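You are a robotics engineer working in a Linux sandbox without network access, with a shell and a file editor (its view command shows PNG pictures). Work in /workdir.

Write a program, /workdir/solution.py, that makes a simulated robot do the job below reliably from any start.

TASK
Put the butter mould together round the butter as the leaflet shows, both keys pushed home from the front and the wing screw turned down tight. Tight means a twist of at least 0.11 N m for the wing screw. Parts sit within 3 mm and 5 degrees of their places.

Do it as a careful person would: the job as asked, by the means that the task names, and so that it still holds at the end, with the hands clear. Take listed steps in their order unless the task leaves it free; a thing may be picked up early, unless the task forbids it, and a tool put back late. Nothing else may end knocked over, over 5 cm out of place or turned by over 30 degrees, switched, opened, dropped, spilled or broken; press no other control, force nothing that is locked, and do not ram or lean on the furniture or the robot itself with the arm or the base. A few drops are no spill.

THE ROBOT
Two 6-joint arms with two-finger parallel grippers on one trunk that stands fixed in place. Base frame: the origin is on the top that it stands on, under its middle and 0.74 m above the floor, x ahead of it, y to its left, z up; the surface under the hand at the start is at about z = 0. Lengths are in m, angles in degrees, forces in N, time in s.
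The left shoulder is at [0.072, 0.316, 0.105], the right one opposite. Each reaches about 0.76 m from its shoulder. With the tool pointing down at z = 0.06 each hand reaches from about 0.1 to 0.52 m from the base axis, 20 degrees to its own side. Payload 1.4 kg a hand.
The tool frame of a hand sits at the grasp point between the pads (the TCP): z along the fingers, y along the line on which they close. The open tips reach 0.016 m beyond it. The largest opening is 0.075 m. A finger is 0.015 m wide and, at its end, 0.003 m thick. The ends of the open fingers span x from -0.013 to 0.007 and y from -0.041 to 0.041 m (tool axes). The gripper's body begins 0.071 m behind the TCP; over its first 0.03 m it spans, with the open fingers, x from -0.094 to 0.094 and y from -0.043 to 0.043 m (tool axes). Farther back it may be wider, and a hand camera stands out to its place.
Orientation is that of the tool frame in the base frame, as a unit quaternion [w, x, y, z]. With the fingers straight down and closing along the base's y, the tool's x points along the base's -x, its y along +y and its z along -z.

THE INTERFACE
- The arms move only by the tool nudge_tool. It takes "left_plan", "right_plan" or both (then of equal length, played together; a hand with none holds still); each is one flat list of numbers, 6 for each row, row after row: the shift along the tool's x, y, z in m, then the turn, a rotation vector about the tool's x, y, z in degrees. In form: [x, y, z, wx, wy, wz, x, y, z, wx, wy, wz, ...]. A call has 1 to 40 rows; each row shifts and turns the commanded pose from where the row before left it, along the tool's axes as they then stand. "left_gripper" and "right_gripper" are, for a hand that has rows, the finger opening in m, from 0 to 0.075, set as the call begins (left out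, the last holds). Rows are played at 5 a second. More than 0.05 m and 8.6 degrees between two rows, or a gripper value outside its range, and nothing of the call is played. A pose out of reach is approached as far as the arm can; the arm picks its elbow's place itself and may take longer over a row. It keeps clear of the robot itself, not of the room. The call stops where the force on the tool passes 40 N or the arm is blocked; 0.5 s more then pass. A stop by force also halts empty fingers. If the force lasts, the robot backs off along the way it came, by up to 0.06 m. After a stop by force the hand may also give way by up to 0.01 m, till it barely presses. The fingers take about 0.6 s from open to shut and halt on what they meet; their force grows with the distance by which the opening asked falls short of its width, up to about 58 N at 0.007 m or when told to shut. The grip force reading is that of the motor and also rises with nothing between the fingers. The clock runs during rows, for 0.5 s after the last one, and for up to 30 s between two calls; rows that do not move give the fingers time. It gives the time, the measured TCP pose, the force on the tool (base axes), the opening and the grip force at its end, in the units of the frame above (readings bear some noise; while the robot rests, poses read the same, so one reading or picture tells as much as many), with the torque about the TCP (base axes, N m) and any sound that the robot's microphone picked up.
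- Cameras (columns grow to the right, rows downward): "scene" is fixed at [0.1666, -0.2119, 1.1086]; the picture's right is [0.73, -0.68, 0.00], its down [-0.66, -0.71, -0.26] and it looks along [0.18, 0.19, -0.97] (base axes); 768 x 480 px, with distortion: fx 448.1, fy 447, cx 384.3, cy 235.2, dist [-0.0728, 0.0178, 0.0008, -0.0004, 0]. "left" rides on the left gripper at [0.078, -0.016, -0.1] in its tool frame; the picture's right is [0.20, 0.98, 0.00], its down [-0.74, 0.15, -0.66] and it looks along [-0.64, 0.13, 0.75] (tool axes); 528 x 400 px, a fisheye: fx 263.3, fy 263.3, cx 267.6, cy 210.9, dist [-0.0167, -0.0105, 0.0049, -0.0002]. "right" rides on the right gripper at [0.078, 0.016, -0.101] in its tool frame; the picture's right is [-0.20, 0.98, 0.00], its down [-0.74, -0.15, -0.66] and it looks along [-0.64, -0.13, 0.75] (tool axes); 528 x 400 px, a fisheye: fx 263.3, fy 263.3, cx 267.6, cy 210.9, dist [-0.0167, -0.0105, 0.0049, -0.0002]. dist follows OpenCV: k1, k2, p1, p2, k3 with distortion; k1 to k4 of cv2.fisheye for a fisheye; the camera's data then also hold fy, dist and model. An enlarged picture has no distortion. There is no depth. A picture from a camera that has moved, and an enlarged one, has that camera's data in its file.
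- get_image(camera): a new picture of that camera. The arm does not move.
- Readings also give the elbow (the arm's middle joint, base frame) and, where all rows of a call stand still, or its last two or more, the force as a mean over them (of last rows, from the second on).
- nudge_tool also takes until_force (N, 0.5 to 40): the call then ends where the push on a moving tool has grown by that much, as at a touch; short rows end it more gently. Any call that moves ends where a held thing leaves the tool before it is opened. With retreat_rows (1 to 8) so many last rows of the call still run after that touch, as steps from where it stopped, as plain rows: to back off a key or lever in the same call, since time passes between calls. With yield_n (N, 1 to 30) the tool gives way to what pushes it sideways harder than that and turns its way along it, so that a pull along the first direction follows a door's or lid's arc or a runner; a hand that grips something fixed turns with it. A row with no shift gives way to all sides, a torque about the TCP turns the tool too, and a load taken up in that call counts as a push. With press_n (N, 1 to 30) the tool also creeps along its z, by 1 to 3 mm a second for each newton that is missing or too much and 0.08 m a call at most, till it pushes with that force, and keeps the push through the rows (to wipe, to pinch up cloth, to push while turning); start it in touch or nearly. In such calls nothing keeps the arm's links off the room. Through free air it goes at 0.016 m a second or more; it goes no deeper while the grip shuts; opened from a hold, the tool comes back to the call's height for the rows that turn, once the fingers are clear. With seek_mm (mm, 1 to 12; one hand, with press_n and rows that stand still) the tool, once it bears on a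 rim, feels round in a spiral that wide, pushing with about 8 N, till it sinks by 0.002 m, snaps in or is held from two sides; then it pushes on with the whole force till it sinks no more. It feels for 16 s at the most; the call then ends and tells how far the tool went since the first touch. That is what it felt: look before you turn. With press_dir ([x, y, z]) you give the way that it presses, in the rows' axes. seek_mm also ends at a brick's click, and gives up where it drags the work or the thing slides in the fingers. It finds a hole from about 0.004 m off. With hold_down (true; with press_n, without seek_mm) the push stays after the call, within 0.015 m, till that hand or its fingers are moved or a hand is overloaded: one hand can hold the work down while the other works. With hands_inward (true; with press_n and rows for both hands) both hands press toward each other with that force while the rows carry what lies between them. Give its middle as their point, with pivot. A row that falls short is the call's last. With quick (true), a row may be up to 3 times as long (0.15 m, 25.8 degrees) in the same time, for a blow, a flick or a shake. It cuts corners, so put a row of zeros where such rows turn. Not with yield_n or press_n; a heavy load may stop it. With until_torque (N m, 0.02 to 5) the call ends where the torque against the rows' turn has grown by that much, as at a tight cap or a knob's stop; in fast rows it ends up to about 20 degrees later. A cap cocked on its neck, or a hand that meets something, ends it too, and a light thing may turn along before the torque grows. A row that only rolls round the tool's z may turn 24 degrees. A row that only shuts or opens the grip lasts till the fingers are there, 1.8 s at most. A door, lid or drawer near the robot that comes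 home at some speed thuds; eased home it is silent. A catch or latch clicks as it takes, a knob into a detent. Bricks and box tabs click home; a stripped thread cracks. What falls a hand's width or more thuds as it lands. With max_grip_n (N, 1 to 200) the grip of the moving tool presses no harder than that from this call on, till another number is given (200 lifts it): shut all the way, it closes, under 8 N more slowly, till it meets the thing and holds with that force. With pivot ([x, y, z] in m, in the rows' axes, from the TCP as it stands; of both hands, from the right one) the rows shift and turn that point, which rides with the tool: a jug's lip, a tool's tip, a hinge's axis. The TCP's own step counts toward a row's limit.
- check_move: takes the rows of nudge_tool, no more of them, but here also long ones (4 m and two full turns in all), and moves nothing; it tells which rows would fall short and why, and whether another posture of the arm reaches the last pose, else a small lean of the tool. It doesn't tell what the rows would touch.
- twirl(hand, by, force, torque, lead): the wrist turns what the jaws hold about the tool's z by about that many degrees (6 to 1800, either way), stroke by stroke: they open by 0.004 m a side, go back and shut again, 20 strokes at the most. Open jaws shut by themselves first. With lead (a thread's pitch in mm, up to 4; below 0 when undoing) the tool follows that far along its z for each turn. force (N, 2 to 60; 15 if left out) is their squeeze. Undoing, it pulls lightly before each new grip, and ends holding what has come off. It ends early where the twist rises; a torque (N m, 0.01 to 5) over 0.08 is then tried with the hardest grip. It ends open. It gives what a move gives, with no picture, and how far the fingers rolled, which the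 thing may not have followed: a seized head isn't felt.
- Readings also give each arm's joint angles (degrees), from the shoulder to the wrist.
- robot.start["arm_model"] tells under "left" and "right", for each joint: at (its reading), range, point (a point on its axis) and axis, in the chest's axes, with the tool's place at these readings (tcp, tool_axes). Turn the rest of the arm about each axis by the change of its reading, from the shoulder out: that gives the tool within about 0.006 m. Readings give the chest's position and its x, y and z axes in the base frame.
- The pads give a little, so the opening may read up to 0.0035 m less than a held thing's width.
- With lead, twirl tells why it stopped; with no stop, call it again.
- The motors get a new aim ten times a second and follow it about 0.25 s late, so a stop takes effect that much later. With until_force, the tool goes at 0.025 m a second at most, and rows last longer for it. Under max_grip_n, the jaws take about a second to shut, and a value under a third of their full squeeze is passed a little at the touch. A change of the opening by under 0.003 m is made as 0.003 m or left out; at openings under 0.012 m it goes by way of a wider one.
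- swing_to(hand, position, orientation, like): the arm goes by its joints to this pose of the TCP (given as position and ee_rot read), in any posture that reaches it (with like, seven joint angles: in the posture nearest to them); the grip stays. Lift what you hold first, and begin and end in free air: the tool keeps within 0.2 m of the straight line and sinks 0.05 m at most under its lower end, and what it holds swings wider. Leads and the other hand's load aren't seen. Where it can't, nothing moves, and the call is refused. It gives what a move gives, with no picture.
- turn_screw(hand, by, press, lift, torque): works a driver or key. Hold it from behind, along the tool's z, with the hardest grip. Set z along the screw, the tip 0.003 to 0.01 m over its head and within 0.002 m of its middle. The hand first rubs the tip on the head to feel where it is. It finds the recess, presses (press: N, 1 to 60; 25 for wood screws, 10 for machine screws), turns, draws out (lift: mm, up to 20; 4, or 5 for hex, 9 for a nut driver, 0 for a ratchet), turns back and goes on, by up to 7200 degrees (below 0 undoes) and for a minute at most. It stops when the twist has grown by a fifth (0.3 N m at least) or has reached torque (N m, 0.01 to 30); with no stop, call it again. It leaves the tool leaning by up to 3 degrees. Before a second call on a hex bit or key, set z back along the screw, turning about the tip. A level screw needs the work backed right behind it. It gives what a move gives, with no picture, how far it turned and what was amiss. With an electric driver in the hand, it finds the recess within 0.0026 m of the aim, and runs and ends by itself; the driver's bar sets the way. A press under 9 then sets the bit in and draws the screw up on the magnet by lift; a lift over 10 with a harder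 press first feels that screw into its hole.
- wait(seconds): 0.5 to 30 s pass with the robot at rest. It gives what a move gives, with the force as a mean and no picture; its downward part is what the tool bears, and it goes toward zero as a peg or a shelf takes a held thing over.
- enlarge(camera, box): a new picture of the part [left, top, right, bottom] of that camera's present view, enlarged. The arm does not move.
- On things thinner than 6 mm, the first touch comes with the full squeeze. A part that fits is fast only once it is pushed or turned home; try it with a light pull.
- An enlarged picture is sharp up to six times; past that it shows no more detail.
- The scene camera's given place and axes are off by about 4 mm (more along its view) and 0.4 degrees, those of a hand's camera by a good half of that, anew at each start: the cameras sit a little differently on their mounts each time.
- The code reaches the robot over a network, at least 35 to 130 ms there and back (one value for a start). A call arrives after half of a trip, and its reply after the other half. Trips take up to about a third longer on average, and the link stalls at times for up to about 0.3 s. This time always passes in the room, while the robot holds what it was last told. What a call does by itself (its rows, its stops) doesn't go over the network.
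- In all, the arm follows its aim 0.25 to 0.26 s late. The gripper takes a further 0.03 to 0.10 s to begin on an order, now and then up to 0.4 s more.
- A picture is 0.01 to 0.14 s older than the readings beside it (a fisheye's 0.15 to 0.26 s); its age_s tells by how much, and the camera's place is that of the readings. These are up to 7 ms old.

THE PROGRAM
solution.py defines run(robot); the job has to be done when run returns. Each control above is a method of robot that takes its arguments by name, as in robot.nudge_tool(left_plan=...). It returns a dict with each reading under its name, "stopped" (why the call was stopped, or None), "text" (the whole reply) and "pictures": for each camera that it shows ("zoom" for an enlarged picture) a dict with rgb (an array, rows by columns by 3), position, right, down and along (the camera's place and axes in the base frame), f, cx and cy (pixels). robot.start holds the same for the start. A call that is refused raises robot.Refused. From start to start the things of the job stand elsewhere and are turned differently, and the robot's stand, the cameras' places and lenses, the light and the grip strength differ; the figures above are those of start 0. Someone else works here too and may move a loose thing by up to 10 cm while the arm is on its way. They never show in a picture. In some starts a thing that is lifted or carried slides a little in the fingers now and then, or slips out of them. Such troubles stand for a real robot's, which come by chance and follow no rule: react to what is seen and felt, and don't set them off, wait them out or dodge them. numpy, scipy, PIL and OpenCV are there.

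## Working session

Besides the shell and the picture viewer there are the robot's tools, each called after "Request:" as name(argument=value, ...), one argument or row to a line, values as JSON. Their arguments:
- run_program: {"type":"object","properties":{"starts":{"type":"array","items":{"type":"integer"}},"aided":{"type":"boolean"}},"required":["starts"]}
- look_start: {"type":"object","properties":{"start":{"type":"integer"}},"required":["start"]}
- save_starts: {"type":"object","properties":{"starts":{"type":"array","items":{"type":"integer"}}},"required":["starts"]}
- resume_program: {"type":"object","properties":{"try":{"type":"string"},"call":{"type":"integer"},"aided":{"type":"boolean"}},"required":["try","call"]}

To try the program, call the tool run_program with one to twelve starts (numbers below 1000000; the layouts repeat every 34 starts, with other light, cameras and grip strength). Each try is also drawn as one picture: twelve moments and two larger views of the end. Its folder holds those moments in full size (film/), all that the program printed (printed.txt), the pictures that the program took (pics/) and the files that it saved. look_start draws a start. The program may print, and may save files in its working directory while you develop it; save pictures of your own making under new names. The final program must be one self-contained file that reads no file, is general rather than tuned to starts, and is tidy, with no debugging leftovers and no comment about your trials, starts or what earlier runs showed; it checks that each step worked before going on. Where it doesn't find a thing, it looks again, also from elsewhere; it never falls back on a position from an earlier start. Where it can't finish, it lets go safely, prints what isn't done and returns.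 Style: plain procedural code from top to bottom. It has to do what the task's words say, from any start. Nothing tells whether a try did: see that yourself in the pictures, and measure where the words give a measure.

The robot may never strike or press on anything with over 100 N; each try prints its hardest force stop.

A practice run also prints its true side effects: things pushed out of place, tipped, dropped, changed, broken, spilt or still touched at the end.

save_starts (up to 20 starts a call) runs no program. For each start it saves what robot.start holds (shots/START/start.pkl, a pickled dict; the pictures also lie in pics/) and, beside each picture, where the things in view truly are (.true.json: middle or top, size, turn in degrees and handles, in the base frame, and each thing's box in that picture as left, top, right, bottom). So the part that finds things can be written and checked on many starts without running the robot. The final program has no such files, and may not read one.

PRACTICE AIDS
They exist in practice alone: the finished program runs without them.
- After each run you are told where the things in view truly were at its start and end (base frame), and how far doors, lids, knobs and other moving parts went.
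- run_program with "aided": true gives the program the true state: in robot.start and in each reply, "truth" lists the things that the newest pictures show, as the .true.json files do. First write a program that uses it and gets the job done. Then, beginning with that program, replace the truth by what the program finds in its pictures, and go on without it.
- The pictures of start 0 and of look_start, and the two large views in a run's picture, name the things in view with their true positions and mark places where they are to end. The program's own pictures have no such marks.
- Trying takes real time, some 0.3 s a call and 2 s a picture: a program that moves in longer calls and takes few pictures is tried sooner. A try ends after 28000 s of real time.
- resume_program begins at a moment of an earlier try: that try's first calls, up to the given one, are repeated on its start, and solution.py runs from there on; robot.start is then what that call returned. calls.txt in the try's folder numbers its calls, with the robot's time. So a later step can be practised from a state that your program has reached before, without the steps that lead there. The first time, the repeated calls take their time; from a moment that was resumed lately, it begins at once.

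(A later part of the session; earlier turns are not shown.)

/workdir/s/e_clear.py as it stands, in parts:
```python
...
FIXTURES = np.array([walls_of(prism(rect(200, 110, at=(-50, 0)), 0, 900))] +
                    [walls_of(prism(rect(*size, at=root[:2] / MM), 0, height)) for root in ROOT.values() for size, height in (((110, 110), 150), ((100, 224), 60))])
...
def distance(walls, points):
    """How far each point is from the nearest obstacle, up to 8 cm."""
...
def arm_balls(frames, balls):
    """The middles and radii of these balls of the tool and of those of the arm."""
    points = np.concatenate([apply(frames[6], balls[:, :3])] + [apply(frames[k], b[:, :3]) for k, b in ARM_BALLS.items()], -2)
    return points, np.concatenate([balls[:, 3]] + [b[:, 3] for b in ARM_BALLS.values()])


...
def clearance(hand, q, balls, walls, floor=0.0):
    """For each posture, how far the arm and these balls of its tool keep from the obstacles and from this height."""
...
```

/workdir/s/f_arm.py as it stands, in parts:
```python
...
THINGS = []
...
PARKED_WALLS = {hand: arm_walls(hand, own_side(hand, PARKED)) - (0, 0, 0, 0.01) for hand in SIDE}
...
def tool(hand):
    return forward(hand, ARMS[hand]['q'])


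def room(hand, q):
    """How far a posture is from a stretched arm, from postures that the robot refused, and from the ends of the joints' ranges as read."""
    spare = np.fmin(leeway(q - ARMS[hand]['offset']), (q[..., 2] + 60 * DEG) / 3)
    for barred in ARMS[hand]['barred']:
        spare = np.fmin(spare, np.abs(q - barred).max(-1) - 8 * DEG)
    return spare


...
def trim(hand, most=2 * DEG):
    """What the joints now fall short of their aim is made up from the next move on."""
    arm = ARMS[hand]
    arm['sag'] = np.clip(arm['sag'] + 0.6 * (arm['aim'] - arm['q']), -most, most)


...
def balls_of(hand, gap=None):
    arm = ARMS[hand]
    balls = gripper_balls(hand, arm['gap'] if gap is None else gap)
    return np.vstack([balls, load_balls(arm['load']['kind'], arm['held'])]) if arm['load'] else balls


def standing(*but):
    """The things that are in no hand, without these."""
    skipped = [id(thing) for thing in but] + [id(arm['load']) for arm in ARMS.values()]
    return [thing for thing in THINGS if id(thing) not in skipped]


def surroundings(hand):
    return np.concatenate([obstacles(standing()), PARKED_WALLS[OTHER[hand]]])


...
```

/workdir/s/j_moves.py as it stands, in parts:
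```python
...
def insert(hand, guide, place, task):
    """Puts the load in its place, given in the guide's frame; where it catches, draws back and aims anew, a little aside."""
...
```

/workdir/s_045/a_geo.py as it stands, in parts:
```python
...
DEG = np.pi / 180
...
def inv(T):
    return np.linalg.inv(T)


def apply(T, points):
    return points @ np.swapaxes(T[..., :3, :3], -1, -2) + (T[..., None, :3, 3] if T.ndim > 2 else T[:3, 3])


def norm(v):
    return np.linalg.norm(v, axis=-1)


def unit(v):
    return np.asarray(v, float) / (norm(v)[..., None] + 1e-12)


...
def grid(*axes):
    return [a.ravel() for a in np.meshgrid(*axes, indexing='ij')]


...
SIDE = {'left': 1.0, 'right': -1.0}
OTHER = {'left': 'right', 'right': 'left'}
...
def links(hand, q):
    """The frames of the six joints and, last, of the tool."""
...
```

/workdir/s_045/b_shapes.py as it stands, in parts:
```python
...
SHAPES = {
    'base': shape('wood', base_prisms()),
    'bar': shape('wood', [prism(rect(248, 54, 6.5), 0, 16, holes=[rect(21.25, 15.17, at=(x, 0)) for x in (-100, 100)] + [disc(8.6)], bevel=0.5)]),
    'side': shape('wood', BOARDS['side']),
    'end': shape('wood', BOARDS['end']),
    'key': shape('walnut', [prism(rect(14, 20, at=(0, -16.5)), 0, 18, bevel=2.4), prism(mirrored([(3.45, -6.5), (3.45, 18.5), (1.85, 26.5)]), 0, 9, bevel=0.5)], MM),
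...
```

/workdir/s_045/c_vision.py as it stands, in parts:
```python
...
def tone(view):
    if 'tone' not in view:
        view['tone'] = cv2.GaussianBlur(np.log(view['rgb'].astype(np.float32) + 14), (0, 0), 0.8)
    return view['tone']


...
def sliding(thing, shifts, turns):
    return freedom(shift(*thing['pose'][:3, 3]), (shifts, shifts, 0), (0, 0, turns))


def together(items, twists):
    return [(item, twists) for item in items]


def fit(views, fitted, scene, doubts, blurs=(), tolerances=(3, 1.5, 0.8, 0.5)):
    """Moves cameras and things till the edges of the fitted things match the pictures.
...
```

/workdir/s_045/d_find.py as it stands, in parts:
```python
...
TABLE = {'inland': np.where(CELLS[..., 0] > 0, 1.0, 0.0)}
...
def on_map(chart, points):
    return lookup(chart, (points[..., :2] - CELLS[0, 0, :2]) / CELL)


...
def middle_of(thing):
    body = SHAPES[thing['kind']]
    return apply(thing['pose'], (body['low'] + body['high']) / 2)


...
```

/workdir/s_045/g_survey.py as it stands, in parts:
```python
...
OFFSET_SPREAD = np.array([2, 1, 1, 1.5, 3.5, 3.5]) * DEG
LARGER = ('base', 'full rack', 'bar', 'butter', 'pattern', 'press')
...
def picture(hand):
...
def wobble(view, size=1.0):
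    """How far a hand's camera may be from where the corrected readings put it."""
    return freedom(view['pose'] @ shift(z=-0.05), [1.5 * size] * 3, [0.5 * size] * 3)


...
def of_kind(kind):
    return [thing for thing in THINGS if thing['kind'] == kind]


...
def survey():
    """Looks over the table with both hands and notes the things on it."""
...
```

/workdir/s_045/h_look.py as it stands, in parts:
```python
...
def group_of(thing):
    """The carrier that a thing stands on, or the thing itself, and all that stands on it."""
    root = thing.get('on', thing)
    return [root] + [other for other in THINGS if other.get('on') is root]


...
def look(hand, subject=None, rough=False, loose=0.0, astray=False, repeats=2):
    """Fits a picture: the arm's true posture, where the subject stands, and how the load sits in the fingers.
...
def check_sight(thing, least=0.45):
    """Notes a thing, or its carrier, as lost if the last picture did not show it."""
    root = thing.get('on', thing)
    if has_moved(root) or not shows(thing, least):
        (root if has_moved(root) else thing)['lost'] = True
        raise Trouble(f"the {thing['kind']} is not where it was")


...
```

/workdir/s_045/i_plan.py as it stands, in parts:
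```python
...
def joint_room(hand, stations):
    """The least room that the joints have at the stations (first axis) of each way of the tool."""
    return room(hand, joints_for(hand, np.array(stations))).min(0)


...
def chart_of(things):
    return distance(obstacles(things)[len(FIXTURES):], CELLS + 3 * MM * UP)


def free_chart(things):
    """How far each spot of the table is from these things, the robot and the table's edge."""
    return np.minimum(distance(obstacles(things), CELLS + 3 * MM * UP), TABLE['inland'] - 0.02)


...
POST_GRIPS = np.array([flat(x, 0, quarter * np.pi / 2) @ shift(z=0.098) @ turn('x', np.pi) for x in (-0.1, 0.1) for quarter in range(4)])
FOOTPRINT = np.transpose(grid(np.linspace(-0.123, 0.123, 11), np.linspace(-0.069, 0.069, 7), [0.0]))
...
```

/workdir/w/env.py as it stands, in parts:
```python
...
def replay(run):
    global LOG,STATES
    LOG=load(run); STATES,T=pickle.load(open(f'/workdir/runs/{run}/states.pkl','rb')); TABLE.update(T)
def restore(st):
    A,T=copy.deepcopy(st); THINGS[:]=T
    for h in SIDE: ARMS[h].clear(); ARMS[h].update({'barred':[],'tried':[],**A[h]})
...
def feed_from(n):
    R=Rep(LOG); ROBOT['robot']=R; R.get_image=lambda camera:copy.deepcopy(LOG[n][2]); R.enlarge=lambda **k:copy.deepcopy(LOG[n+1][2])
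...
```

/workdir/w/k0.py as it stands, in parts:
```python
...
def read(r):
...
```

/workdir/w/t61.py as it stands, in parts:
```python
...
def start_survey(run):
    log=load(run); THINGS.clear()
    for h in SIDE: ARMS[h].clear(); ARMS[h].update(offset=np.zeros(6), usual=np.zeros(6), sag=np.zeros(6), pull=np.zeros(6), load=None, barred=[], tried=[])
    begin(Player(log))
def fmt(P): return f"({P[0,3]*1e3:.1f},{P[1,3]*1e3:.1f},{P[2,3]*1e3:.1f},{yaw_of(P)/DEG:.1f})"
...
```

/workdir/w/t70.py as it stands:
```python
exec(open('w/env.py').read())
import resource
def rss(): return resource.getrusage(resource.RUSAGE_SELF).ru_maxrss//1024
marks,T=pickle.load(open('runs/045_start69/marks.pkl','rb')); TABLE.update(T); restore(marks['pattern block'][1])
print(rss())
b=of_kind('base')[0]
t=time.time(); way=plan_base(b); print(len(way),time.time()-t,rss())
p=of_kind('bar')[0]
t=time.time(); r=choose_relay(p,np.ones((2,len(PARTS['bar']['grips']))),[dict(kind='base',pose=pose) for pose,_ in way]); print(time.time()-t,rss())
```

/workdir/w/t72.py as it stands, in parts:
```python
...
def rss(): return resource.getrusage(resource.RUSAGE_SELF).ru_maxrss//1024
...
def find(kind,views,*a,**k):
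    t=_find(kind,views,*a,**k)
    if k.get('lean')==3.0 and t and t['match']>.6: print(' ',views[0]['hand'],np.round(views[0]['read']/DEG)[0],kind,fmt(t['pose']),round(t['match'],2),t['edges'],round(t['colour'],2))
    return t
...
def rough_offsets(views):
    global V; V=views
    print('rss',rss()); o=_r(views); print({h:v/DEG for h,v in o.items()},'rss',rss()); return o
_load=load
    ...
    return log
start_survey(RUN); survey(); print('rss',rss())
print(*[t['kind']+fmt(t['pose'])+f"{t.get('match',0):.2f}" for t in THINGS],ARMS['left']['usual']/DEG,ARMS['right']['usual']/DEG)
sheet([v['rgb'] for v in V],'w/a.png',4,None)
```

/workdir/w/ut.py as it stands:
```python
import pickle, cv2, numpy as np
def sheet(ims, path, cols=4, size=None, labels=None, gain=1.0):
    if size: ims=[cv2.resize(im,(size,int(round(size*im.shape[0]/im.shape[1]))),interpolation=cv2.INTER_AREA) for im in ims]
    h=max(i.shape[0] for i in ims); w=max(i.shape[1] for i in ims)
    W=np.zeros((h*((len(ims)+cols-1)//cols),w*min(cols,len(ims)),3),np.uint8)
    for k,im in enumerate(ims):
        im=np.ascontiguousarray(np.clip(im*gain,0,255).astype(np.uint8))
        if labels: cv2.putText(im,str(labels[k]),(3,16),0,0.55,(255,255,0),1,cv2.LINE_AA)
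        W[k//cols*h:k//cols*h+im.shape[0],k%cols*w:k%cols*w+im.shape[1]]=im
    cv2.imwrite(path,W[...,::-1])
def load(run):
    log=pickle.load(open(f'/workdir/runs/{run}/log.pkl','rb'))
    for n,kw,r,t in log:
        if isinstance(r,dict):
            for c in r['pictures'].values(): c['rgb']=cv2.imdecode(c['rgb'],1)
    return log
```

```bash
cd /workdir; python3 - <<'E'
import sys; sys.path.insert(0,'w'); from ed import ed
ed('c_vision', '''def colours(view):
    """For each material, how likely each pixel shows it."""
    if 'colours' not in view:
        wide = tone(view.get('whole', view))[::3, ::3].reshape(-1, 3)
        bluish = wide[(wide[:, 2] - wide[:, 0] > 0.15) & (wide[:, 1] > 3.8)]
        red, green, blue = cv2.split(tone(view) - (np.median(bluish, 0) if len(bluish) > 300 else np.float32([4.4, 4.6, 4.8])))
''', '''def table_tone(view):
    """The table's tone in this picture; it is the bluest thing in the first picture of each camera, whatever that one's colour cast."""
    lit = tone(view.get('whole', view))[::3, ::3].reshape(-1, 3)
    lit = lit[(lit[:, 1] > 3.8) & (lit[:, 1] < 5.3)]
    blueness = lit[:, 2] - lit[:, 0]
    if view['hand'] not in TABLE:
        TABLE[view['hand']] = np.median(lit[blueness > np.percentile(blueness, 97) - 0.12], 0)
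    usual = TABLE[view['hand']]
    table = lit[blueness > usual[2] - usual[0] - 0.08]
    return np.median(table, 0) if len(table) > 300 else usual


def colours(view):
    """For each material, how likely each pixel shows it."""
    if 'colours' not in view:
        red, green, blue = cv2.split(tone(view) - table_tone(view))
''')
ed('g_survey', '''                sightings.append((view, k, apply(inv(view['pose']), middle_of(thing)), middle_of(thing)))
    heights = [SHAPES[kind]['high'][2] / 2 for kind in LARGER]
    places = [np.median([at[:2] for _, j, _, at in sightings if j == k] or [(0.3, 0)], 0) for k in range(len(LARGER))]
''', '''                sightings.append((view, k, middle_of(thing), (thing['match'] - 0.65) * np.sqrt(thing['edges'])))
    heights = [SHAPES[kind]['high'][2] / 2 for kind in LARGER]
    support = [sum(weight for _, j, other, weight in sightings if j == k and norm(other - at) < 0.08) for _, k, at, _ in sightings]
    places = {sightings[i][1]: sightings[i][2][:2] for i in np.argsort(support)}
    sightings = [(view, k, apply(inv(view['pose']), at)) for view, k, at, _ in sightings if norm(at[:2] - places[k]) < 0.11]
''', '''        offsets, out = dict(zip(SIDE, x[:12].reshape(2, 6) * OFFSET_SPREAD)), [0.7 * x[:12], 0.1 * x[12:]]
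        for view, k, seen, _ in sightings:''', '''        offsets, out = dict(zip(SIDE, x[:12].reshape(2, 6) * OFFSET_SPREAD)), [0.7 * x[:12], 0.1 * x[12:]]
        for view, k, seen in sightings:''', '''            out += [(unit(expected) - unit(seen)) / (0.8 * DEG), [np.log(norm(expected) / norm(seen)) / 0.04]]
''', '''            miss = np.r_[(unit(expected) - unit(seen)) / (0.8 * DEG), np.log(norm(expected) / norm(seen)) / 0.04]
            out.append(miss * (1 + miss @ miss / 2)**-0.3)
''', "loss='soft_l1', max_nfev=25", "max_nfev=25")
E
grep -n "'hand'" s/d_tumbled.py s/z_log.py | head; sed -i 's/ROBOT=0//' w/t72.py; python3 - <<'E'
s=open('/workdir/w/t72.py').read()
s=s.replace("if k.get('lean')==3.0 and","if 0 and").replace("sheet([","0 and sheet([").replace("print('rss',rss()); o","o")
s=s.replace("start_survey(RUN); survey()","print(RUN,[l for l in open(f'runs/{RUN}/trace.txt') if ' survey ' in l][0].split(' [',1)[1],end=''); start_survey(RUN); survey()")
s=s.replace("+fmt(t['pose'])+f\"{t.get('match',0):.2f}\" for t in THINGS]","+f\" {t.get('match',0):.2f}\" for t in THINGS if t.get('match')]")
open('/workdir/w/t75.py','w').write(s)
E
ls -d runs/045_start* | grep -v 73 | sed 's/runs.//' | xargs -P2 -n1 sh -c 'python3 w/t75.py $0 > w/o_$0.txt 2>&1'; cat w/o_045_start*.txt; rm w/o_045*
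```

```text
s/z_log.py:91:    _falls.append((len(_L['r'].log), _copy.deepcopy(([{k: v[k] for k in ('rgb', 'f', 'cx', 'cy', 'pose', 'grippers', 'hand')} | dict(whole=dict(rgb=v['whole']['rgb'])) for v in r[0]], r[1], around, reach, scene))))
045_start52 -0.15 -0.47 -0.5  -2.74  1.52  1.7 ] [-0.58 -0.56 -0.61 -1.2   0.44 -0.43]
{'left': array([-0.35, -0.4 , -0.66, -1.96,  0.88,  1.18]), 'right': array([-0.16, -0.34, -0.47, -1.16,  0.53, -0.36])} rss 948
rss 1038
base 0.82 rack 0.81 bar 0.79 butter 0.76 pattern 0.87 press 0.77 slab 0.93 screw 0.81 key 0.85 key 0.78 [-0.11 -0.5  -0.5  -2.69  1.52  1.74] [-0.6  -0.55 -0.64 -1.14  0.41 -0.45]
045_start53 -0.37 -0.32 -0.49 -1.17 -1.15  4.68] [ 0.7  -0.4  -0.45 -1.32  1.38  0.5 ]
{'left': array([-0.28, -0.5 , -0.62, -0.88, -1.07,  4.78]), 'right': array([ 0.39, -0.3 , -0.38, -1.18,  1.2 ,  0.5 ])} rss 626
rss 724
base 0.86 rack 0.81 bar 0.86 butter 0.78 pattern 0.89 press 0.84 screw 0.86 slab 0.93 key 0.87 key 0.85 [-0.39 -0.33 -0.48 -1.17 -1.16  4.67] [ 0.66 -0.38 -0.45 -1.31  1.36  0.48]
045_start55  0.88 -1.02 -1.13 -0.56  4.86 27.  ] [ 0.38  0.15  0.06 -0.3   0.   -0.21]
{'left': array([-0.61, -0.48, -0.65, -1.21, -0.72,  2.  ]), 'right': array([ 0.13, -0.08, -0.14, -0.36,  0.53, -2.42])} rss 402
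rss 488
base 0.85 rack 0.83 bar 0.82 butter 0.75 pattern 0.86 press 0.82 screw 0.85 slab 0.94 key 0.84 key 0.77 [-0.78 -0.52 -0.62 -1.71 -0.44  2.27] [ 0.19  0.   -0.24 -0.59  0.87 -2.19]
045_start57  0.34 -0.3  -0.2   1.11 -0.22 -2.68] [ 0.57 -0.54 -0.13 -0.88 -0.02  1.85]
{'left': array([ 0.24, -0.07,  0.15,  1.08, -0.17, -2.56]), 'right': array([ 0.67, -0.44, -0.2 , -0.39,  0.27,  2.  ])} rss 501
rss 573
base 0.80 rack 0.75 bar 0.80 butter 0.71 pattern 0.78 press 0.71 screw 0.79 key 0.79 key 0.79 [ 0.32 -0.3  -0.18  1.06 -0.21 -2.67] [ 0.54 -0.51 -0.15 -0.87 -0.02  1.83]
045_start69 -1.74 -0.8  -0.6  -1.41 -0.87  2.14] [-0.09 -0.18 -0.06  2.48  3.16  1.95]
{'left': array([-0.97, -0.8 , -0.96, -0.56, -1.24,  1.87]), 'right': array([-0.44, -0.31,  0.14,  2.4 ,  2.34,  1.46])} rss 676
rss 765
base 0.83 rack 0.77 bar 0.88 butter 0.76 pattern 0.88 press 0.82 screw 0.81 slab 0.92 key 0.88 key 0.81 [-1.53 -0.82 -0.56 -1.42 -0.81  2.21] [-0.1  -0.13  0.12  2.19  2.98  1.86]
045_start70 -0.19 -0.36 -0.27  0.34 -1.61 -1.5 ] [-0.03  0.03  0.31  0.99 -0.7  -0.89]
{'left': array([-0.21, -0.48, -0.37,  0.84, -1.47, -1.87]), 'right': array([-0.14, -0.23,  0.27,  1.47, -0.37, -0.68])} rss 613
rss 709
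base 0.85 rack 0.83 bar 0.89 butter 0.80 pattern 0.90 press 0.76 screw 0.86 slab 0.91 key 0.77 key 0.85 [-0.88 -0.41 -0.24  0.39 -1.69 -1.72] [-0.33 -0.37  0.14  1.75 -0.36 -0.93]
045_start71 -0.7  -0.53  0.35  3.5  -3.37  3.42] [ 0.58 -0.4   0.09  2.34 -2.14 -2.38]
{'left': array([-0.41, -0.02,  0.52,  2.93, -2.86,  3.39]), 'right': array([ 0.56, -0.42,  0.07,  2.21, -1.74, -2.09])} rss 613
rss 690
base 0.85 rack 0.82 bar 0.86 butter 0.76 pattern 0.89 press 0.86 screw 0.82 slab 0.92 key 0.83 key 0.76 [-0.88 -0.41  0.63  2.88 -3.2   3.37] [ 0.2  -0.38  0.17  2.21 -2.23 -2.54]
045_start72 -0.99 -0.33  0.09  1.49 -2.64  1.09] [ 0.56 -0.5  -0.23  0.84  0.57  1.35]
{'left': array([-0.31, -0.29, -0.15,  1.71, -2.33,  1.07]), 'right': array([ 0.4 , -0.33, -0.14,  0.84,  0.51,  1.35])} rss 621
rss 708
base 0.83 rack 0.82 bar 0.86 butter 0.70 pattern 0.89 press 0.71 screw 0.85 slab 0.94 key 0.83 key 0.83 [-0.85 -0.29  0.12  1.4  -2.58  1.13] [ 0.63 -0.36 -0.29  0.71  0.55  1.37]
045_start74  1.8  -0.51  0.27  1.83  0.9  -1.56] [ 1.06 -0.51 -0.46 -1.83  0.3   0.16]
{'left': array([ 1.23, -0.54,  0.17,  2.26, -0.04, -1.94]), 'right': array([ 0.89, -0.19, -0.32, -1.47, -0.03,  0.24])} rss 443
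rss 530
base 0.85 rack 0.81 bar 0.81 butter 0.75 pattern 0.92 press 0.79 screw 0.89 slab 0.91 key 0.80 key 0.84 [ 1.81 -0.52  0.33  1.77  0.9  -1.58] [ 0.99 -0.47 -0.47 -1.86  0.24  0.08]
045_start75 -1.75 -0.82 -0.89 -2.29  0.82 -0.33] [-1.12 -0.32 -0.1   2.07  2.04 -0.15]
{'left': array([-1.26, -0.8 , -1.04, -1.48, -0.04, -1.31]), 'right': array([-0.9 , -0.46, -0.  ,  1.93,  1.55, -0.07])} rss 685
rss 775
base 0.82 rack 0.77 bar 0.75 butter 0.73 pattern 0.84 press 0.84 screw 0.76 slab 0.93 key 0.85 key 0.84 [-1.55 -0.87 -0.85 -2.29  0.87 -0.27] [-1.   -0.3  -0.    1.86  1.96 -0.11]
045_start77  1.17 -0.26  0.2   2.12  1.03  0.11] [ 1.88 -0.59 -0.55 -1.17  1.32 -1.54]
{'left': array([ 1.3 , -0.2 ,  0.21,  2.24,  1.09,  0.24]), 'right': array([ 1.17, -0.5 , -0.46, -0.83,  0.82, -1.75])} rss 648
rss 737
base 0.85 rack 0.80 bar 0.83 butter 0.76 pattern 0.90 press 0.88 screw 0.83 slab 0.94 key 0.86 key 0.84 [ 1.1  -0.3   0.28  2.03  1.    0.05] [ 1.81 -0.59 -0.56 -1.17  1.28 -1.6 ]
```

```bash
cd /workdir; python3 - <<'E'
import sys; sys.path.insert(0,'w'); from ed import ed
ed('i_plan', '''    covered = apply(poses, FOOTPRINT)
    fixed = on_map(free_chart(standing(*group_of(base), *loose)), covered).min(1)
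    free = np.array([on_map(chart_of([part]), covered).min(1) for part in loose]).reshape(-1, len(poses))
''', '''    charts = np.dstack([free_chart(standing(*group_of(base), *loose))] + [chart_of([part]) for part in loose]).transpose(2, 0, 1)
    least = np.hstack([[on_map(chart, apply(chunk, FOOTPRINT)).min(1) for chart in charts] for chunk in np.array_split(poses, 20)])
    fixed, free = least[0], least[1:]
''', '''    usable[:, open_poses] = np.concatenate([joint_room(hand, [poses[open_poses] @ POST_GRIPS[:, None]]) > 5 * DEG for hand in SIDE])
''', '''    usable[:, open_poses] = [joint_room(hand, [poses[open_poses] @ grip]) > 5 * DEG for hand in SIDE for grip in POST_GRIPS]
''', '''    number = np.arange(len(poses)).reshape([len(axis) for axis in steps])
    edges = []
    for move in np.transpose(grid(*[(-1, 0, 1)] * 3)):
        to = np.roll(number, -move, (0, 1, 2)).ravel()
        grip, pose = np.nonzero(usable & usable[:, to] & (np.abs(i[to] - i) + np.abs(j[to] - j) < 3))
        edges.append((grip * len(poses) + pose, grip * len(poses) + to[pose], toll[to[pose]] * norm(move)))
    grip, pose = np.nonzero(usable)
    for ends in ((grip * len(poses) + pose, 16 * len(poses) + pose), (16 * len(poses) + pose, grip * len(poses) + pose)):
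        edges.append(ends + (np.full(len(pose), 0.5),))
    a, b, weight = np.concatenate(edges, 1)
    graph = coo_matrix((weight, (a.astype(int), b.astype(int))), (17 * len(poses),) * 2).tocsr()
    far, before = dijkstra(graph, indices=16 * len(poses) + start, return_predecessors=True)
''', '''    nodes = np.arange(17 * len(poses), dtype=np.int32).reshape(17, -1)  # a row for each grip, and a last one for the base by itself
    grip, pose = np.nonzero(usable)
    edges = [(nodes[grip, pose], nodes[16, pose], np.full(len(pose), 0.5, np.float32))]
    for move in np.transpose(grid(*[(-1, 0, 1)] * 3))[:13]:
        to = np.roll(nodes[0].reshape([len(axis) for axis in steps]), -move, (0, 1, 2)).ravel()
        grip, pose = np.nonzero(usable & usable[:, to] & (np.abs(i[to] - i) + np.abs(j[to] - j) < 3))
        edges.append((nodes[grip, pose], nodes[grip, to[pose]], np.float32((toll + toll[to])[pose] * norm(move) / 2)))
    a, b, weight = (np.concatenate(column) for column in zip(*edges))
    far, before = dijkstra(coo_matrix((weight, (a, b)), (nodes.size,) * 2).tocsr(), False, nodes[16, start], True)
''', "node, way = 16 * len(poses) + site, []", "node, way = nodes[16, site], []", "if node < 16 * len(poses):", "if node < nodes[16, 0]:")
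ed('z_log', "'cpu', round(_time.process_time()))", "'cpu', round(_time.process_time()), 'rss', __import__('resource').getrusage(0).ru_maxrss // 1024)")
E
python3 w/t70.py; cut -c1-330 runs/045_start57/trace.txt | grep -v "  look\|  again" | head -90
```

```text
103
7 6.130394458770752 213
0.14369988441467285 213
   7 mount [ 0.37  1.76 -0.21 -0.02 -0.04 -0.16]
  12 mount [-1.24 -0.65  0.66  0.02 -0.15  0.07]
  38 lettering -0.153
  38 survey leaflet(666.0,-345.0,0.0,-83.0)0.00 base(427.0,-146.1,0.0,90.2)0.80 rack(361.6,123.2,0.0,-82.2)0.75 bar(219.7,-131.2,0.0,-135.5)0.81 butter(337.5,-374.4,5.0,92.4)0.71 pattern(103.7,-447.9,0.0,-149.3)0.78 press(463.9,-487.5,0.0,-4.0)0.70 end(280.9,112.2,5.0,-82.2)0.00 end(320.5,117.6,5.0,-82.2)0.00 side(360.3,123.0,5.
  38 STEP pattern block
  38 pick left bar (219.7,-131.2,0.0,-135.5) grip [ 0.  0. 18.] tilt 0 lean 0  up [0. 0. 1.]
  49   gap 53.6 54.0
  53 set_down (335.0,350.0,0.0,180.0)
  62 push pattern (103.7,-447.9,0.0,-149.3)
  75 found_at_home False
  89   fallen_near pattern [  79. -462.   25.] 0.13 None
  89 search pattern
  97   found ('(74.5,-464.3,12.0,33.0)', np.float64(0.84)) 2
 111   fallen_near pattern [  74. -464.    6.] 0.07 None
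 111   settled (74.5,-464.3,12.0,33.0) [-0.  0. -1.] False
 111 pick right pattern (74.5,-464.3,12.0,33.0) grip [-39.   0.  -6.] tilt -15 lean 0 SPARE 52 up [-0.  0. -1.]
 125   gap 51.3 53.7
 129 hand_over right
 144 TROUBLE hand_over the pattern is not where it was
 144 STEP recover
 145 STEP pattern block+
 145 set_down (210.0,-75.0,12.0,150.0) 0
 157 pick right pattern (210.0,-75.0,12.0,150.0) grip [36.  0. -6.] tilt 0 lean 0 SPARE 52 up [ 0.  0. -1.]
 169   gap 51.3 53.4
 173 hand_over right
 187 TROUBLE hand_over the pattern is not where it was
 187 STEP recover+
 188 STEP pattern block++
 188 set_down (210.0,-75.0,12.0,-30.0) 0
 199 pick left pattern (210.0,-75.0,12.0,-30.0) grip [36.  0. -6.] tilt 0 lean 0 SPARE 52 up [ 0.  0. -1.]
 216   gap 51.3 53.8
 220 hand_over left
 234 TROUBLE hand_over the pattern is not where it was
 234 STEP recover++
 235 STEP pattern block+++
 235 set_down (210.0,-75.0,12.0,-30.0) 0
 246 pick left pattern (210.0,-75.0,12.0,-30.0) grip [36.  0. -6.] tilt 0 lean 0 SPARE 52 up [ 0.  0. -1.]
 264   gap 51.7 54.3
 268 hand_over left
 282 TROUBLE hand_over the pattern is not where it was
 282 STEP recover+++
 283 STEP pattern block++++
 283 set_down (210.0,-100.0,12.0,30.0) 0
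 295 pick right pattern (210.0,-100.0,12.0,30.0) grip [36.  0. -6.] tilt 0 lean 0 SPARE 52 up [ 0.  0. -1.]
 312   gap 51.3 54.0
 316 hand_over right
 330 TROUBLE hand_over the pattern is not where it was
 330 STEP recover++++
 331 STEP pattern block+++++
 331 set_down (210.0,-75.0,12.0,150.0) 0
 342 pick right pattern (210.0,-75.0,12.0,150.0) grip [36.  0. -6.] tilt 0 lean 0 SPARE 52 up [ 0.  0. -1.]
 354   gap 51.3 54.2
 358 hand_over right
 372 TROUBLE hand_over the pattern is not where it was
 372 STEP recover+++++
 373 STEP pattern block++++++
 373 set_down (210.0,-75.0,12.0,150.0) 0
 384 pick right pattern (210.0,-75.0,12.0,150.0) grip [36.  0. -6.] tilt 0 lean 0 SPARE 52 up [ 0.  0. -1.]
 393   gap 51.3 54.6
 397 hand_over right
 411 TROUBLE hand_over the pattern is not where it was
 411 STEP recover++++++
 412 STEP pattern block+++++++
 412 set_down (210.0,-75.0,12.0,-30.0) 0
 423 pick left pattern (210.0,-75.0,12.0,-30.0) grip [36.  0. -6.] tilt 0 lean 0 SPARE 52 up [ 0.  0. -1.]
 436   gap 51.7 53.3
 440 hand_over left
 454 TROUBLE hand_over the pattern is not where it was
 454 STEP recover+++++++
 455 set_down (210.0,-75.0,12.0,-30.0) 0
```

```bash
cd /workdir; cut -c1-200 runs/045_start57/trace.txt | sed -n 12,50p; cat w/falls.py; python3 w/raw.py 045_start57:82 045_start57:85 045_start57:88 045_start57:104 045_start57:107 045_start57:110; cat s/d_tumbled.py; grep -n "'pattern'" -A3 s/b_shapes.py
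```

```text
  57   look l | load m0.89/409 slip [ 1.1 -0.2 -0.4] [-0.1 -0.1 -0.2]
  62 push pattern (103.7,-447.9,0.0,-149.3)
  68   look r pattern m0.94/1404 w0.92 shift [ 0.   0.3 -2. ]
  71   look r pattern m0.94/1408 w0.91 shift [ 0.2 -0.7 -0.1]
  75 found_at_home False
  89   fallen_near pattern [  79. -462.   25.] 0.13 None
  89 search pattern
  97   found ('(74.5,-464.3,12.0,33.0)', np.float64(0.84)) 2
 111   fallen_near pattern [  74. -464.    6.] 0.07 None
 111   settled (74.5,-464.3,12.0,33.0) [-0.  0. -1.] False
 111 pick right pattern (74.5,-464.3,12.0,33.0) grip [-39.   0.  -6.] tilt -15 lean 0 SPARE 52 up [-0.  0. -1.]
 117   look r pattern m0.77/263 w0.78 shift [ 4.2 -0.   7.4]
 120   look r pattern m0.79/300 w0.73 shift [-0.8  1.9 -2.9]
 123   look r pattern m0.81/298 w0.73 shift [1.2 0.5 0.6]
 125   gap 51.3 53.7
 129   look r | load m0.60/263 slip [ 1.3 -0.6 15. ] [ 0.  -3.7 -0. ]
 129 hand_over right
 134   look r | load m0.60/264 slip [ 1.4 -0.6 14.9] [ 0.  -3.7 -0.1]
 138   again l 0.31 w0.28
 140   again l 0.26 w0.20
 142   look l pattern m0.27/1581 w0.14 shift [12.4  1.5 -3.8]
 144 TROUBLE hand_over the pattern is not where it was
 144 STEP recover
 145 STEP pattern block+
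 145 set_down (210.0,-75.0,12.0,150.0) 0
 152   look r | load m0.59/266 slip [ 1.2 -0.7 15. ] [ 0.  -3.6 -0.1]
 157 pick right pattern (210.0,-75.0,12.0,150.0) grip [36.  0. -6.] tilt 0 lean 0 SPARE 52 up [ 0.  0. -1.]
 161   look r pattern m0.90/276 w0.90 shift [ 1.3 -2.9 -3.4]
 164   look r pattern m0.90/298 w0.89 shift [ 0.5 -0.1  0.4]
 167   look r pattern m0.90/297 w0.88 shift [0.7 0.  0.3]
 169   gap 51.3 53.4
 173   look r | load m0.91/286 slip [-0.4 -0.1  0.5] [-0.1 -0.4  0.3]
 173 hand_over right
 177   look r | load m0.88/290 slip [-0.4 -0.1  0.9] [-0.1 -0.3  0.3]
 181   again l 0.27 w0.22
 183   again l 0.29 w0.22
 185   look l pattern m0.28/1538 w0.22 shift [ 11.3   3.6 -19.7]
 187 TROUBLE hand_over the pattern is not where it was
 187 STEP recover+
# usage: falls.py RUN:K ...  -> overlays of the best fit in the three views of the K-th fallen_near
exec(open('/workdir/w/env.py').read())
ims=[]
for a in sys.argv[1:]:
    run,k,kind=a.split(':'); F=pickle.load(open(f'runs/{run}/falls.pkl','rb')); n,(views,play,around,reach,scene)=F[int(k)]
    views_round=lambda *a:(views,play); f0=fit; seen=[]
    def fit(own,things,*a,**k):
        r=f0(own,things,*a,**k); seen.append((things[0],own)); return r
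    t0=time.time(); THINGS[:]=scene; r=fallen_near(kind,around,reach); fit=f0
    print(a,n,f'{time.time()-t0:.0f}s',' | '.join(f"m{t['match']:.2f} g{t['gain']:.2f} {t['edges']} {t['pose'][2,:3].round(1)}" for t,_ in sorted(seen,key=lambda s:-(s[0]["match"]-.45)*s[0]["edges"])[:4]))
    t,own=max(seen,key=lambda s:(s[0]['match']-.45)*s[0]['edges']) if seen else (None,views)
    ims+=[overlay(v,[t] if t else [],scene+([t] if t else [])) for v in own]
sheet(ims,'w/a.png',3,400)


# ---------------------------------------------------------------- finding a part that may have fallen anyhow

VOXEL = 0.003


def new_edges(view, scene):
    """The picture with a mask over the edges of the known things and over the robot."""
    known = cv2.morphologyEx(np.uint8(colours(view)['robot'] > 0.8), cv2.MORPH_OPEN, np.ones((11, 11)))
    for thing in scene:
        u, v = np.int32(outline(view, thing, scene, 2)['uv'] + 0.5).T
        known[v, u] = 1
    return dict({key: view[key] for key in view if isinstance(key, str)}, mask=1 - cv2.dilate(known, np.ones((7, 7), np.uint8)))


def tumbled_poses(kind, count, rng):
    """Turns of a part about its middle: lying on any of its sides, most of them leaning a little or much."""
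    sides = np.array([turn('x', k * np.pi / 2) for k in (0, 0, 1, 1, 2, 3)] + [turn('y', k * np.pi / 2) for k in (1, 3)][:2 * (kind in ('key', 'screw'))])
    leans = rng.normal(size=(2, count)) * rng.choice((0, 1), (2, count)) * np.array([[30], [12]]) * DEG
    return turn('z', rng.uniform(-np.pi, np.pi, count)) @ turn('y', leans[1]) @ turn('x', leans[0]) @ sides[rng.integers(len(sides), size=count)]


def tumbled(kind, views, scene, around, reach):
    """The poses, resting on or against whatever stands round this spot, in which the part best explains the new edges of these pictures."""
    body, rng = SHAPES[kind], np.random.default_rng(0)
    middle, corner = (body['low'] + body['high']) / 2, np.r_[around[:2] - reach, 0]
    size = np.array([int(2 * reach / VOXEL)] * 2 + [70])
    voxels = corner + VOXEL * (np.indices(size).reshape(3, -1).T + 0.5)
    solid = np.any([inside(SHAPES[thing['kind']]['prisms'], apply(inv(thing['pose']), voxels)) for thing in scene], 0)
    heights = (solid * voxels[:, 2]).reshape(size).max(2)
    visible = [(in_sight(view, voxels, scene) & (norm(voxels[:, :2] - around[:2]) < reach - VOXEL)).reshape(size) for view in views]
    masked = [new_edges(view, scene) for view in views]
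    leaflet = [thing for thing in scene if thing['kind'] == 'leaflet']
    wrong = [cv2.erode(1 - likeness(view, body['colour']) * unexplained(view, leaflet), np.ones((15, 15))) for view in views]
    edges = np.flatnonzero(~body['printed'] & ~body['smooth'])
    edges = edges[np.linspace(0, len(edges) - 1, 80).astype(int)]
    points, along, n1, n2 = (np.float32(value[edges]) for value in (body['points'] - middle, body['along'], body['n1'], body['n2']))

    def voxels_of(T):
        return tuple(np.moveaxis(np.clip(np.int32((apply(T, points) - corner) / VOXEL), 0, size - 1), -1, 0))

    def scores(T, blur):
        total, at = 0, voxels_of(T)
        for view, seen, off_colour in zip(masked, visible, wrong):
            C, eye = np.float32(inv(view['pose']) @ T), np.float32(inv(T)[:, :3] @ view['pose'][:, 3])
            X, way = apply(C, points), along @ np.swapaxes(C[:, :3, :3], 1, 2)
            uv, tangent = lens(view, X), way[..., :2] - X[..., :2] * way[..., 2:] / X[..., 2:]
            support = edge_support(edge_maps(view, blur, False), uv, tangent[..., ::-1] * np.float32((-1, 1)))
            facing = (eye @ n1.T > (n1 * points).sum(1)) | (eye @ n2.T > (n2 * points).sum(1))
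            total = total + (facing * seen[at] * (support - 0.25 * lookup(view['mask'], uv) - lookup(off_colour, uv))).mean(1)
        return total / len(views)

    def rested(T):
        return shift(z=(heights[voxels_of(T)[:2]] - apply(T, points)[..., 2]).max(1)) @ T

    def best_of(T, blur, count):
        score = np.concatenate([scores(chunk, blur) for chunk in np.array_split(T, len(T) // 2000 + 1)])
        best = np.argsort(-score)[:count]
        return T[best], score[best]

    near = (np.abs(voxels[:, 2] - 0.012 - np.repeat(heights.ravel(), size[2])) < 0.02) & (np.sum(visible, 0).ravel() > 1)
    spots = voxels[near]
    spots = spots[np.sum([lookup(off_colour, pixels(view, spots)) * seen.ravel()[near] for view, seen, off_colour in zip(views, visible, wrong)], 0) < 0.9]
    if not len(spots):
        return []
    rounds = [rested(shift(*spots[rng.integers(len(spots), size=4000)].T) @ tumbled_poses(kind, 4000, rng)) for _ in range(40)]
    T, score = best_of(np.concatenate(rounds), 21, 1500)
    for blur, count, spread in ((21, 600, 5), (13, 300, 3), (9, 100, 2), (5, 40, 1)):
        tries = np.repeat(T[None], 40, 0)
        noise = rng.normal(size=(6, 39, len(T))) * spread * MM
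        turns = noise[3:] / np.maximum(norm(points[:, None] * (1 - np.eye(3))).max(0), 0.02)[:, None, None]
        tries[1:] = shift(*noise[:3]) @ T @ turn('x', turns[0]) @ turn('y', turns[1]) @ turn('z', turns[2])
        score = np.array([scores(each, blur) for each in tries])
        T, score = best_of(tries[score.argmax(0), np.arange(len(T))], blur, count)
    found = []
    for pose in T:
        corners = apply(pose, points)
        if all(norm(corners[:, None] - other['corners']).min(1).max() > 0.009 for other in found):
            found.append(dict(kind=kind, pose=pose @ shift(*-middle), corners=corners))
    return found[:6]
145:    'pattern': shape('walnut', [prism(rect(98, 52), 0, 12, bevel=1)], printed=[rect(90.4, 45.1), rect(87.6, 42.4)] + [disc(3.95, at, 16) for at in disc(11.5, corners=8)]),
146-    'butter': shape('butter', [prism(rect(95.6, 50.8), 0, 32.2, bevel=3.2)]),
147-    'screw': shape('walnut', [prism(rect(50, 24, 7.2, (0, 42)), -7, 7, 'y', bevel=1.6), prism(disc(13), 21.7, 30), prism(disc(7.6), 0, 21.7)], MM),
148-    'slab': shape('white', [prism(rect(130, 80), 0, 5, bevel=1)]),
```

View /workdir/w/a.png

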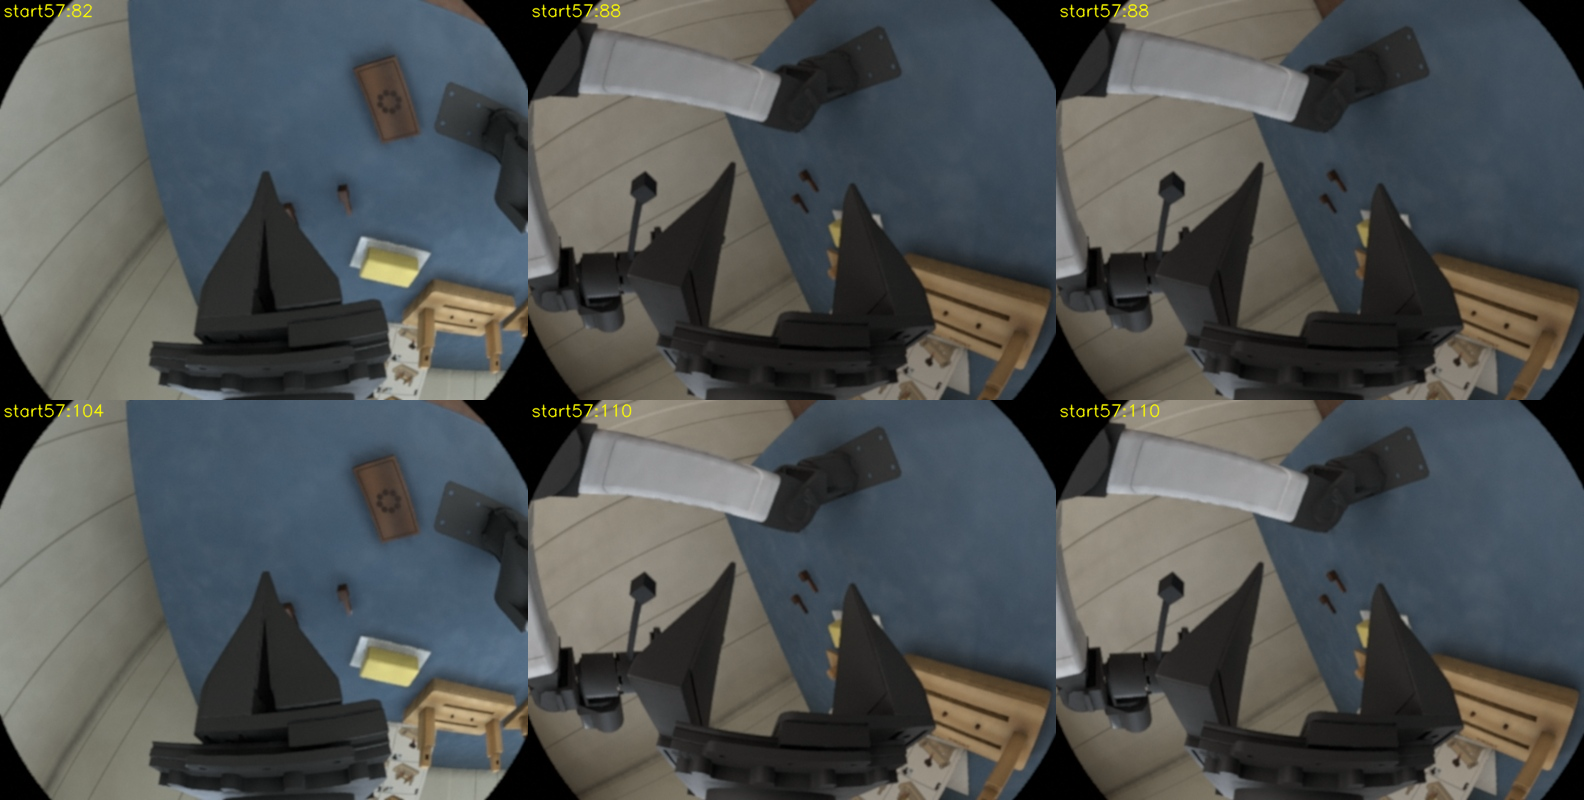

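```bash
cd /workdir; grep -h "not where it was" runs/04[0-5]_*/trace.txt | sed 's/.*TROUBLE//' | sort | uniq -c; cat > w/t76.py <<'E'
exec(open('w/env.py').read())
def stands_still(view, root):
    group, own = [dict(member) for member in group_of(root)], dict(view)
    for member in group[1:]: member['on']=group[0]
    scene=[t for t in THINGS if not any(t is m for m in group_of(root))]+group
    fit([own], group, scene, [together(group, sliding(root, 5, 2)), [(own, wobble(own))]], (9, 5, 3), (2, 1.2))
    return group[0]
for run in sys.argv[1:]:
    replay(run); out=[]; t0=time.time(); n_=0; R=[]
    for n,before,k,hand,a,kw,after in STATES:
        if before[0][hand]['load'] is not None and k is not None: continue
        restore(after); feed_from(n); v=picture(hand); subject=THINGS[k] if k is not None else None
        for root in [t for t in standing() if 'on' not in t and t['kind'] not in('leaflet','slab') and not (subject and subject.get('on',subject) is t)]:
            size=norm((SHAPES[root['kind']]['high']-SHAPES[root['kind']]['low'])[:2])/2
            if norm((middle_of(root)-tool(hand)[:3,3])[:2])<0.2+size:
                g=stands_still(v,root); n_+=1; R.append((g['match'],g['edges'],g['weakest']))
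                if g['edges']>25 and (g['match']<.55 or g['weakest']<.4): out.append(f"{n}{'r' if a and a[0] else ''}:{root['kind']} m{g['match']:.2f}/{g['edges']} w{g['weakest']:.2f}")
    print(run,n_,f'{(time.time()-t0)/n_:.2f}s',' | '.join(out),flush=True)
E
(python3 w/t76.py 045_start53 045_start69 045_start70 045_start71 > w/o1.txt 2>&1 &  python3 w/t76.py 045_start72 045_start74 045_start75 045_start77 > w/o2.txt 2>&1; wait); cat w/o1.txt w/o2.txt | cut -c1-1500
```

```text
      4  drag the base is not where it was
      1  fit_part the screw is not where it was
      8  hand_over the pattern is not where it was
      1  insert the base is not where it was
      2  pick the bar is not where it was
      8  pick the butter is not where it was
     10  pick the end is not where it was
      3  pick the pattern is not where it was
      1  pick the screw is not where it was
      6  pick the side is not where it was
      1  push the pattern is not where it was
      6  tighten the screw is not where it was
045_start53 163 0.06s 
045_start69 118 0.05s 63r:bar m0.63/88 w0.34 | 72:base m0.52/253 w0.50 | 75:base m0.54/257 w0.50
045_start70 108 0.05s 
045_start71 120 0.05s 
045_start72 148 0.06s 
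045_start74 78 0.05s 168r:press m0.48/30 w0.55
045_start75 154 0.05s 
045_start77 222 0.05s 
```

```bash
cd /workdir; python3 - <<'E'
import sys; sys.path.insert(0,'w'); from ed import ed
ed('h_look', '''def check_load(hand):''', '''def check_neighbours(view, *but):
    """Notes as lost a thing near the hand that this picture does not show in its place."""
    for root in standing(*but, *of_kind('leaflet'), *of_kind('slab')):
        reach = 0.2 + norm(SHAPES[root['kind']]['high'][:2])
        if 'on' not in root and not root.get('confirmed') and norm((middle_of(root) - tool(view['hand'])[:3, 3])[:2]) < reach:
            group, own = group_of(root), dict(view)
            poses = [member['pose'] for member in group]
            fit([own], group, THINGS, [together(group, sliding(root, 5, 2)), [(own, wobble(own))]], (9, 5, 3), (2, 1.2))
            for member, pose in zip(group, poses):
                member['pose'] = pose
            if root['edges'] > 30:
                check_sight(root, 0)


def check_load(hand):''', '''        best = np.argsort(cost)[:150]
        best = best[(clearance(hand, q[best], balls_of(hand), surroundings(hand), 0.15) > 0.03) & (room(hand, q[best]) > DEG)]
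        options += [(cost[k], hand, q[k]) for k in best[:1]]
''', '''        best = np.argsort(cost)[:400]
        best = best[(clearance(hand, q[best], balls_of(hand), surroundings(hand), 0.15) > 0.03) & (room(hand, q[best]) > DEG)]
        sight = target + (at[best, None] - target) * np.linspace(0.15, 0.8, 14)[:, None]
        own, radii = arm_balls(links(hand, q[best]), np.zeros((0, 4)))
        past = np.minimum(distance(np.concatenate([FIXTURES, PARKED_WALLS[OTHER[hand]]]), sight), (norm(sight[:, :, None] - own[:, None]) - radii).min(2))
        cost[best] += 4 * np.clip(1 - past.min(1) / 0.03, 0, 1)
        options += [(cost[k], hand, q[k]) for k in best]
''')
ed('j_moves', '''    look(hand, thing, True, loose, 'on' in thing)
    check_sight(thing, 0.5)
    trim(hand)
''', '''    view = look(hand, thing, True, loose, 'on' in thing)[0]
    check_sight(thing, 0.5)
    check_neighbours(view, thing.get('on', thing))
    trim(hand)
''', '''        look(hand, thing, False, loose / 3)
        check_sight(thing, 0.5)
''', '''        view = look(hand, thing, False, loose / 3)[0]
        check_sight(thing, 0.5)
        check_neighbours(view, thing.get('on', thing))
''', '''    else:
        look(hand)
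    trim(hand)
''', '''    else:
        check_neighbours(look(hand)[0])
    trim(hand)
''', '''        part.pop('lost', None)
        back_off''', '''        part.update(lost=False, doubts=2)
        back_off''')
E
grep -n "'lost'\|lost=" s/*.py | cut -c1-170
```

```text
s/h_look.py:113:        (root if has_moved(root) else thing)['lost'] = True
s/j_moves.py:74:        part['lost'] = True
s/j_moves.py:147:        part.update(lost=False, doubts=2)
s/j_moves.py:176:    part.update(pose=shift(*way - 0.012 * unit(way)) @ part['pose'], lost=True)
s/k_recover.py:40:            thing['lost'] = True
s/k_recover.py:45:    return [thing for thing in standing() if not thing.get('lost')]
s/k_recover.py:143:        if thing.get('lost'):
s/k_recover.py:145:            del thing['lost']
s/k_recover.py:166:                part.update(lost=True, pose=level(tool(hand) @ arm['held']), squeezed=1)
s/k_recover.py:175:            part['lost'] = True
s/y_run.py:25:        thing.pop('lost', None)
```

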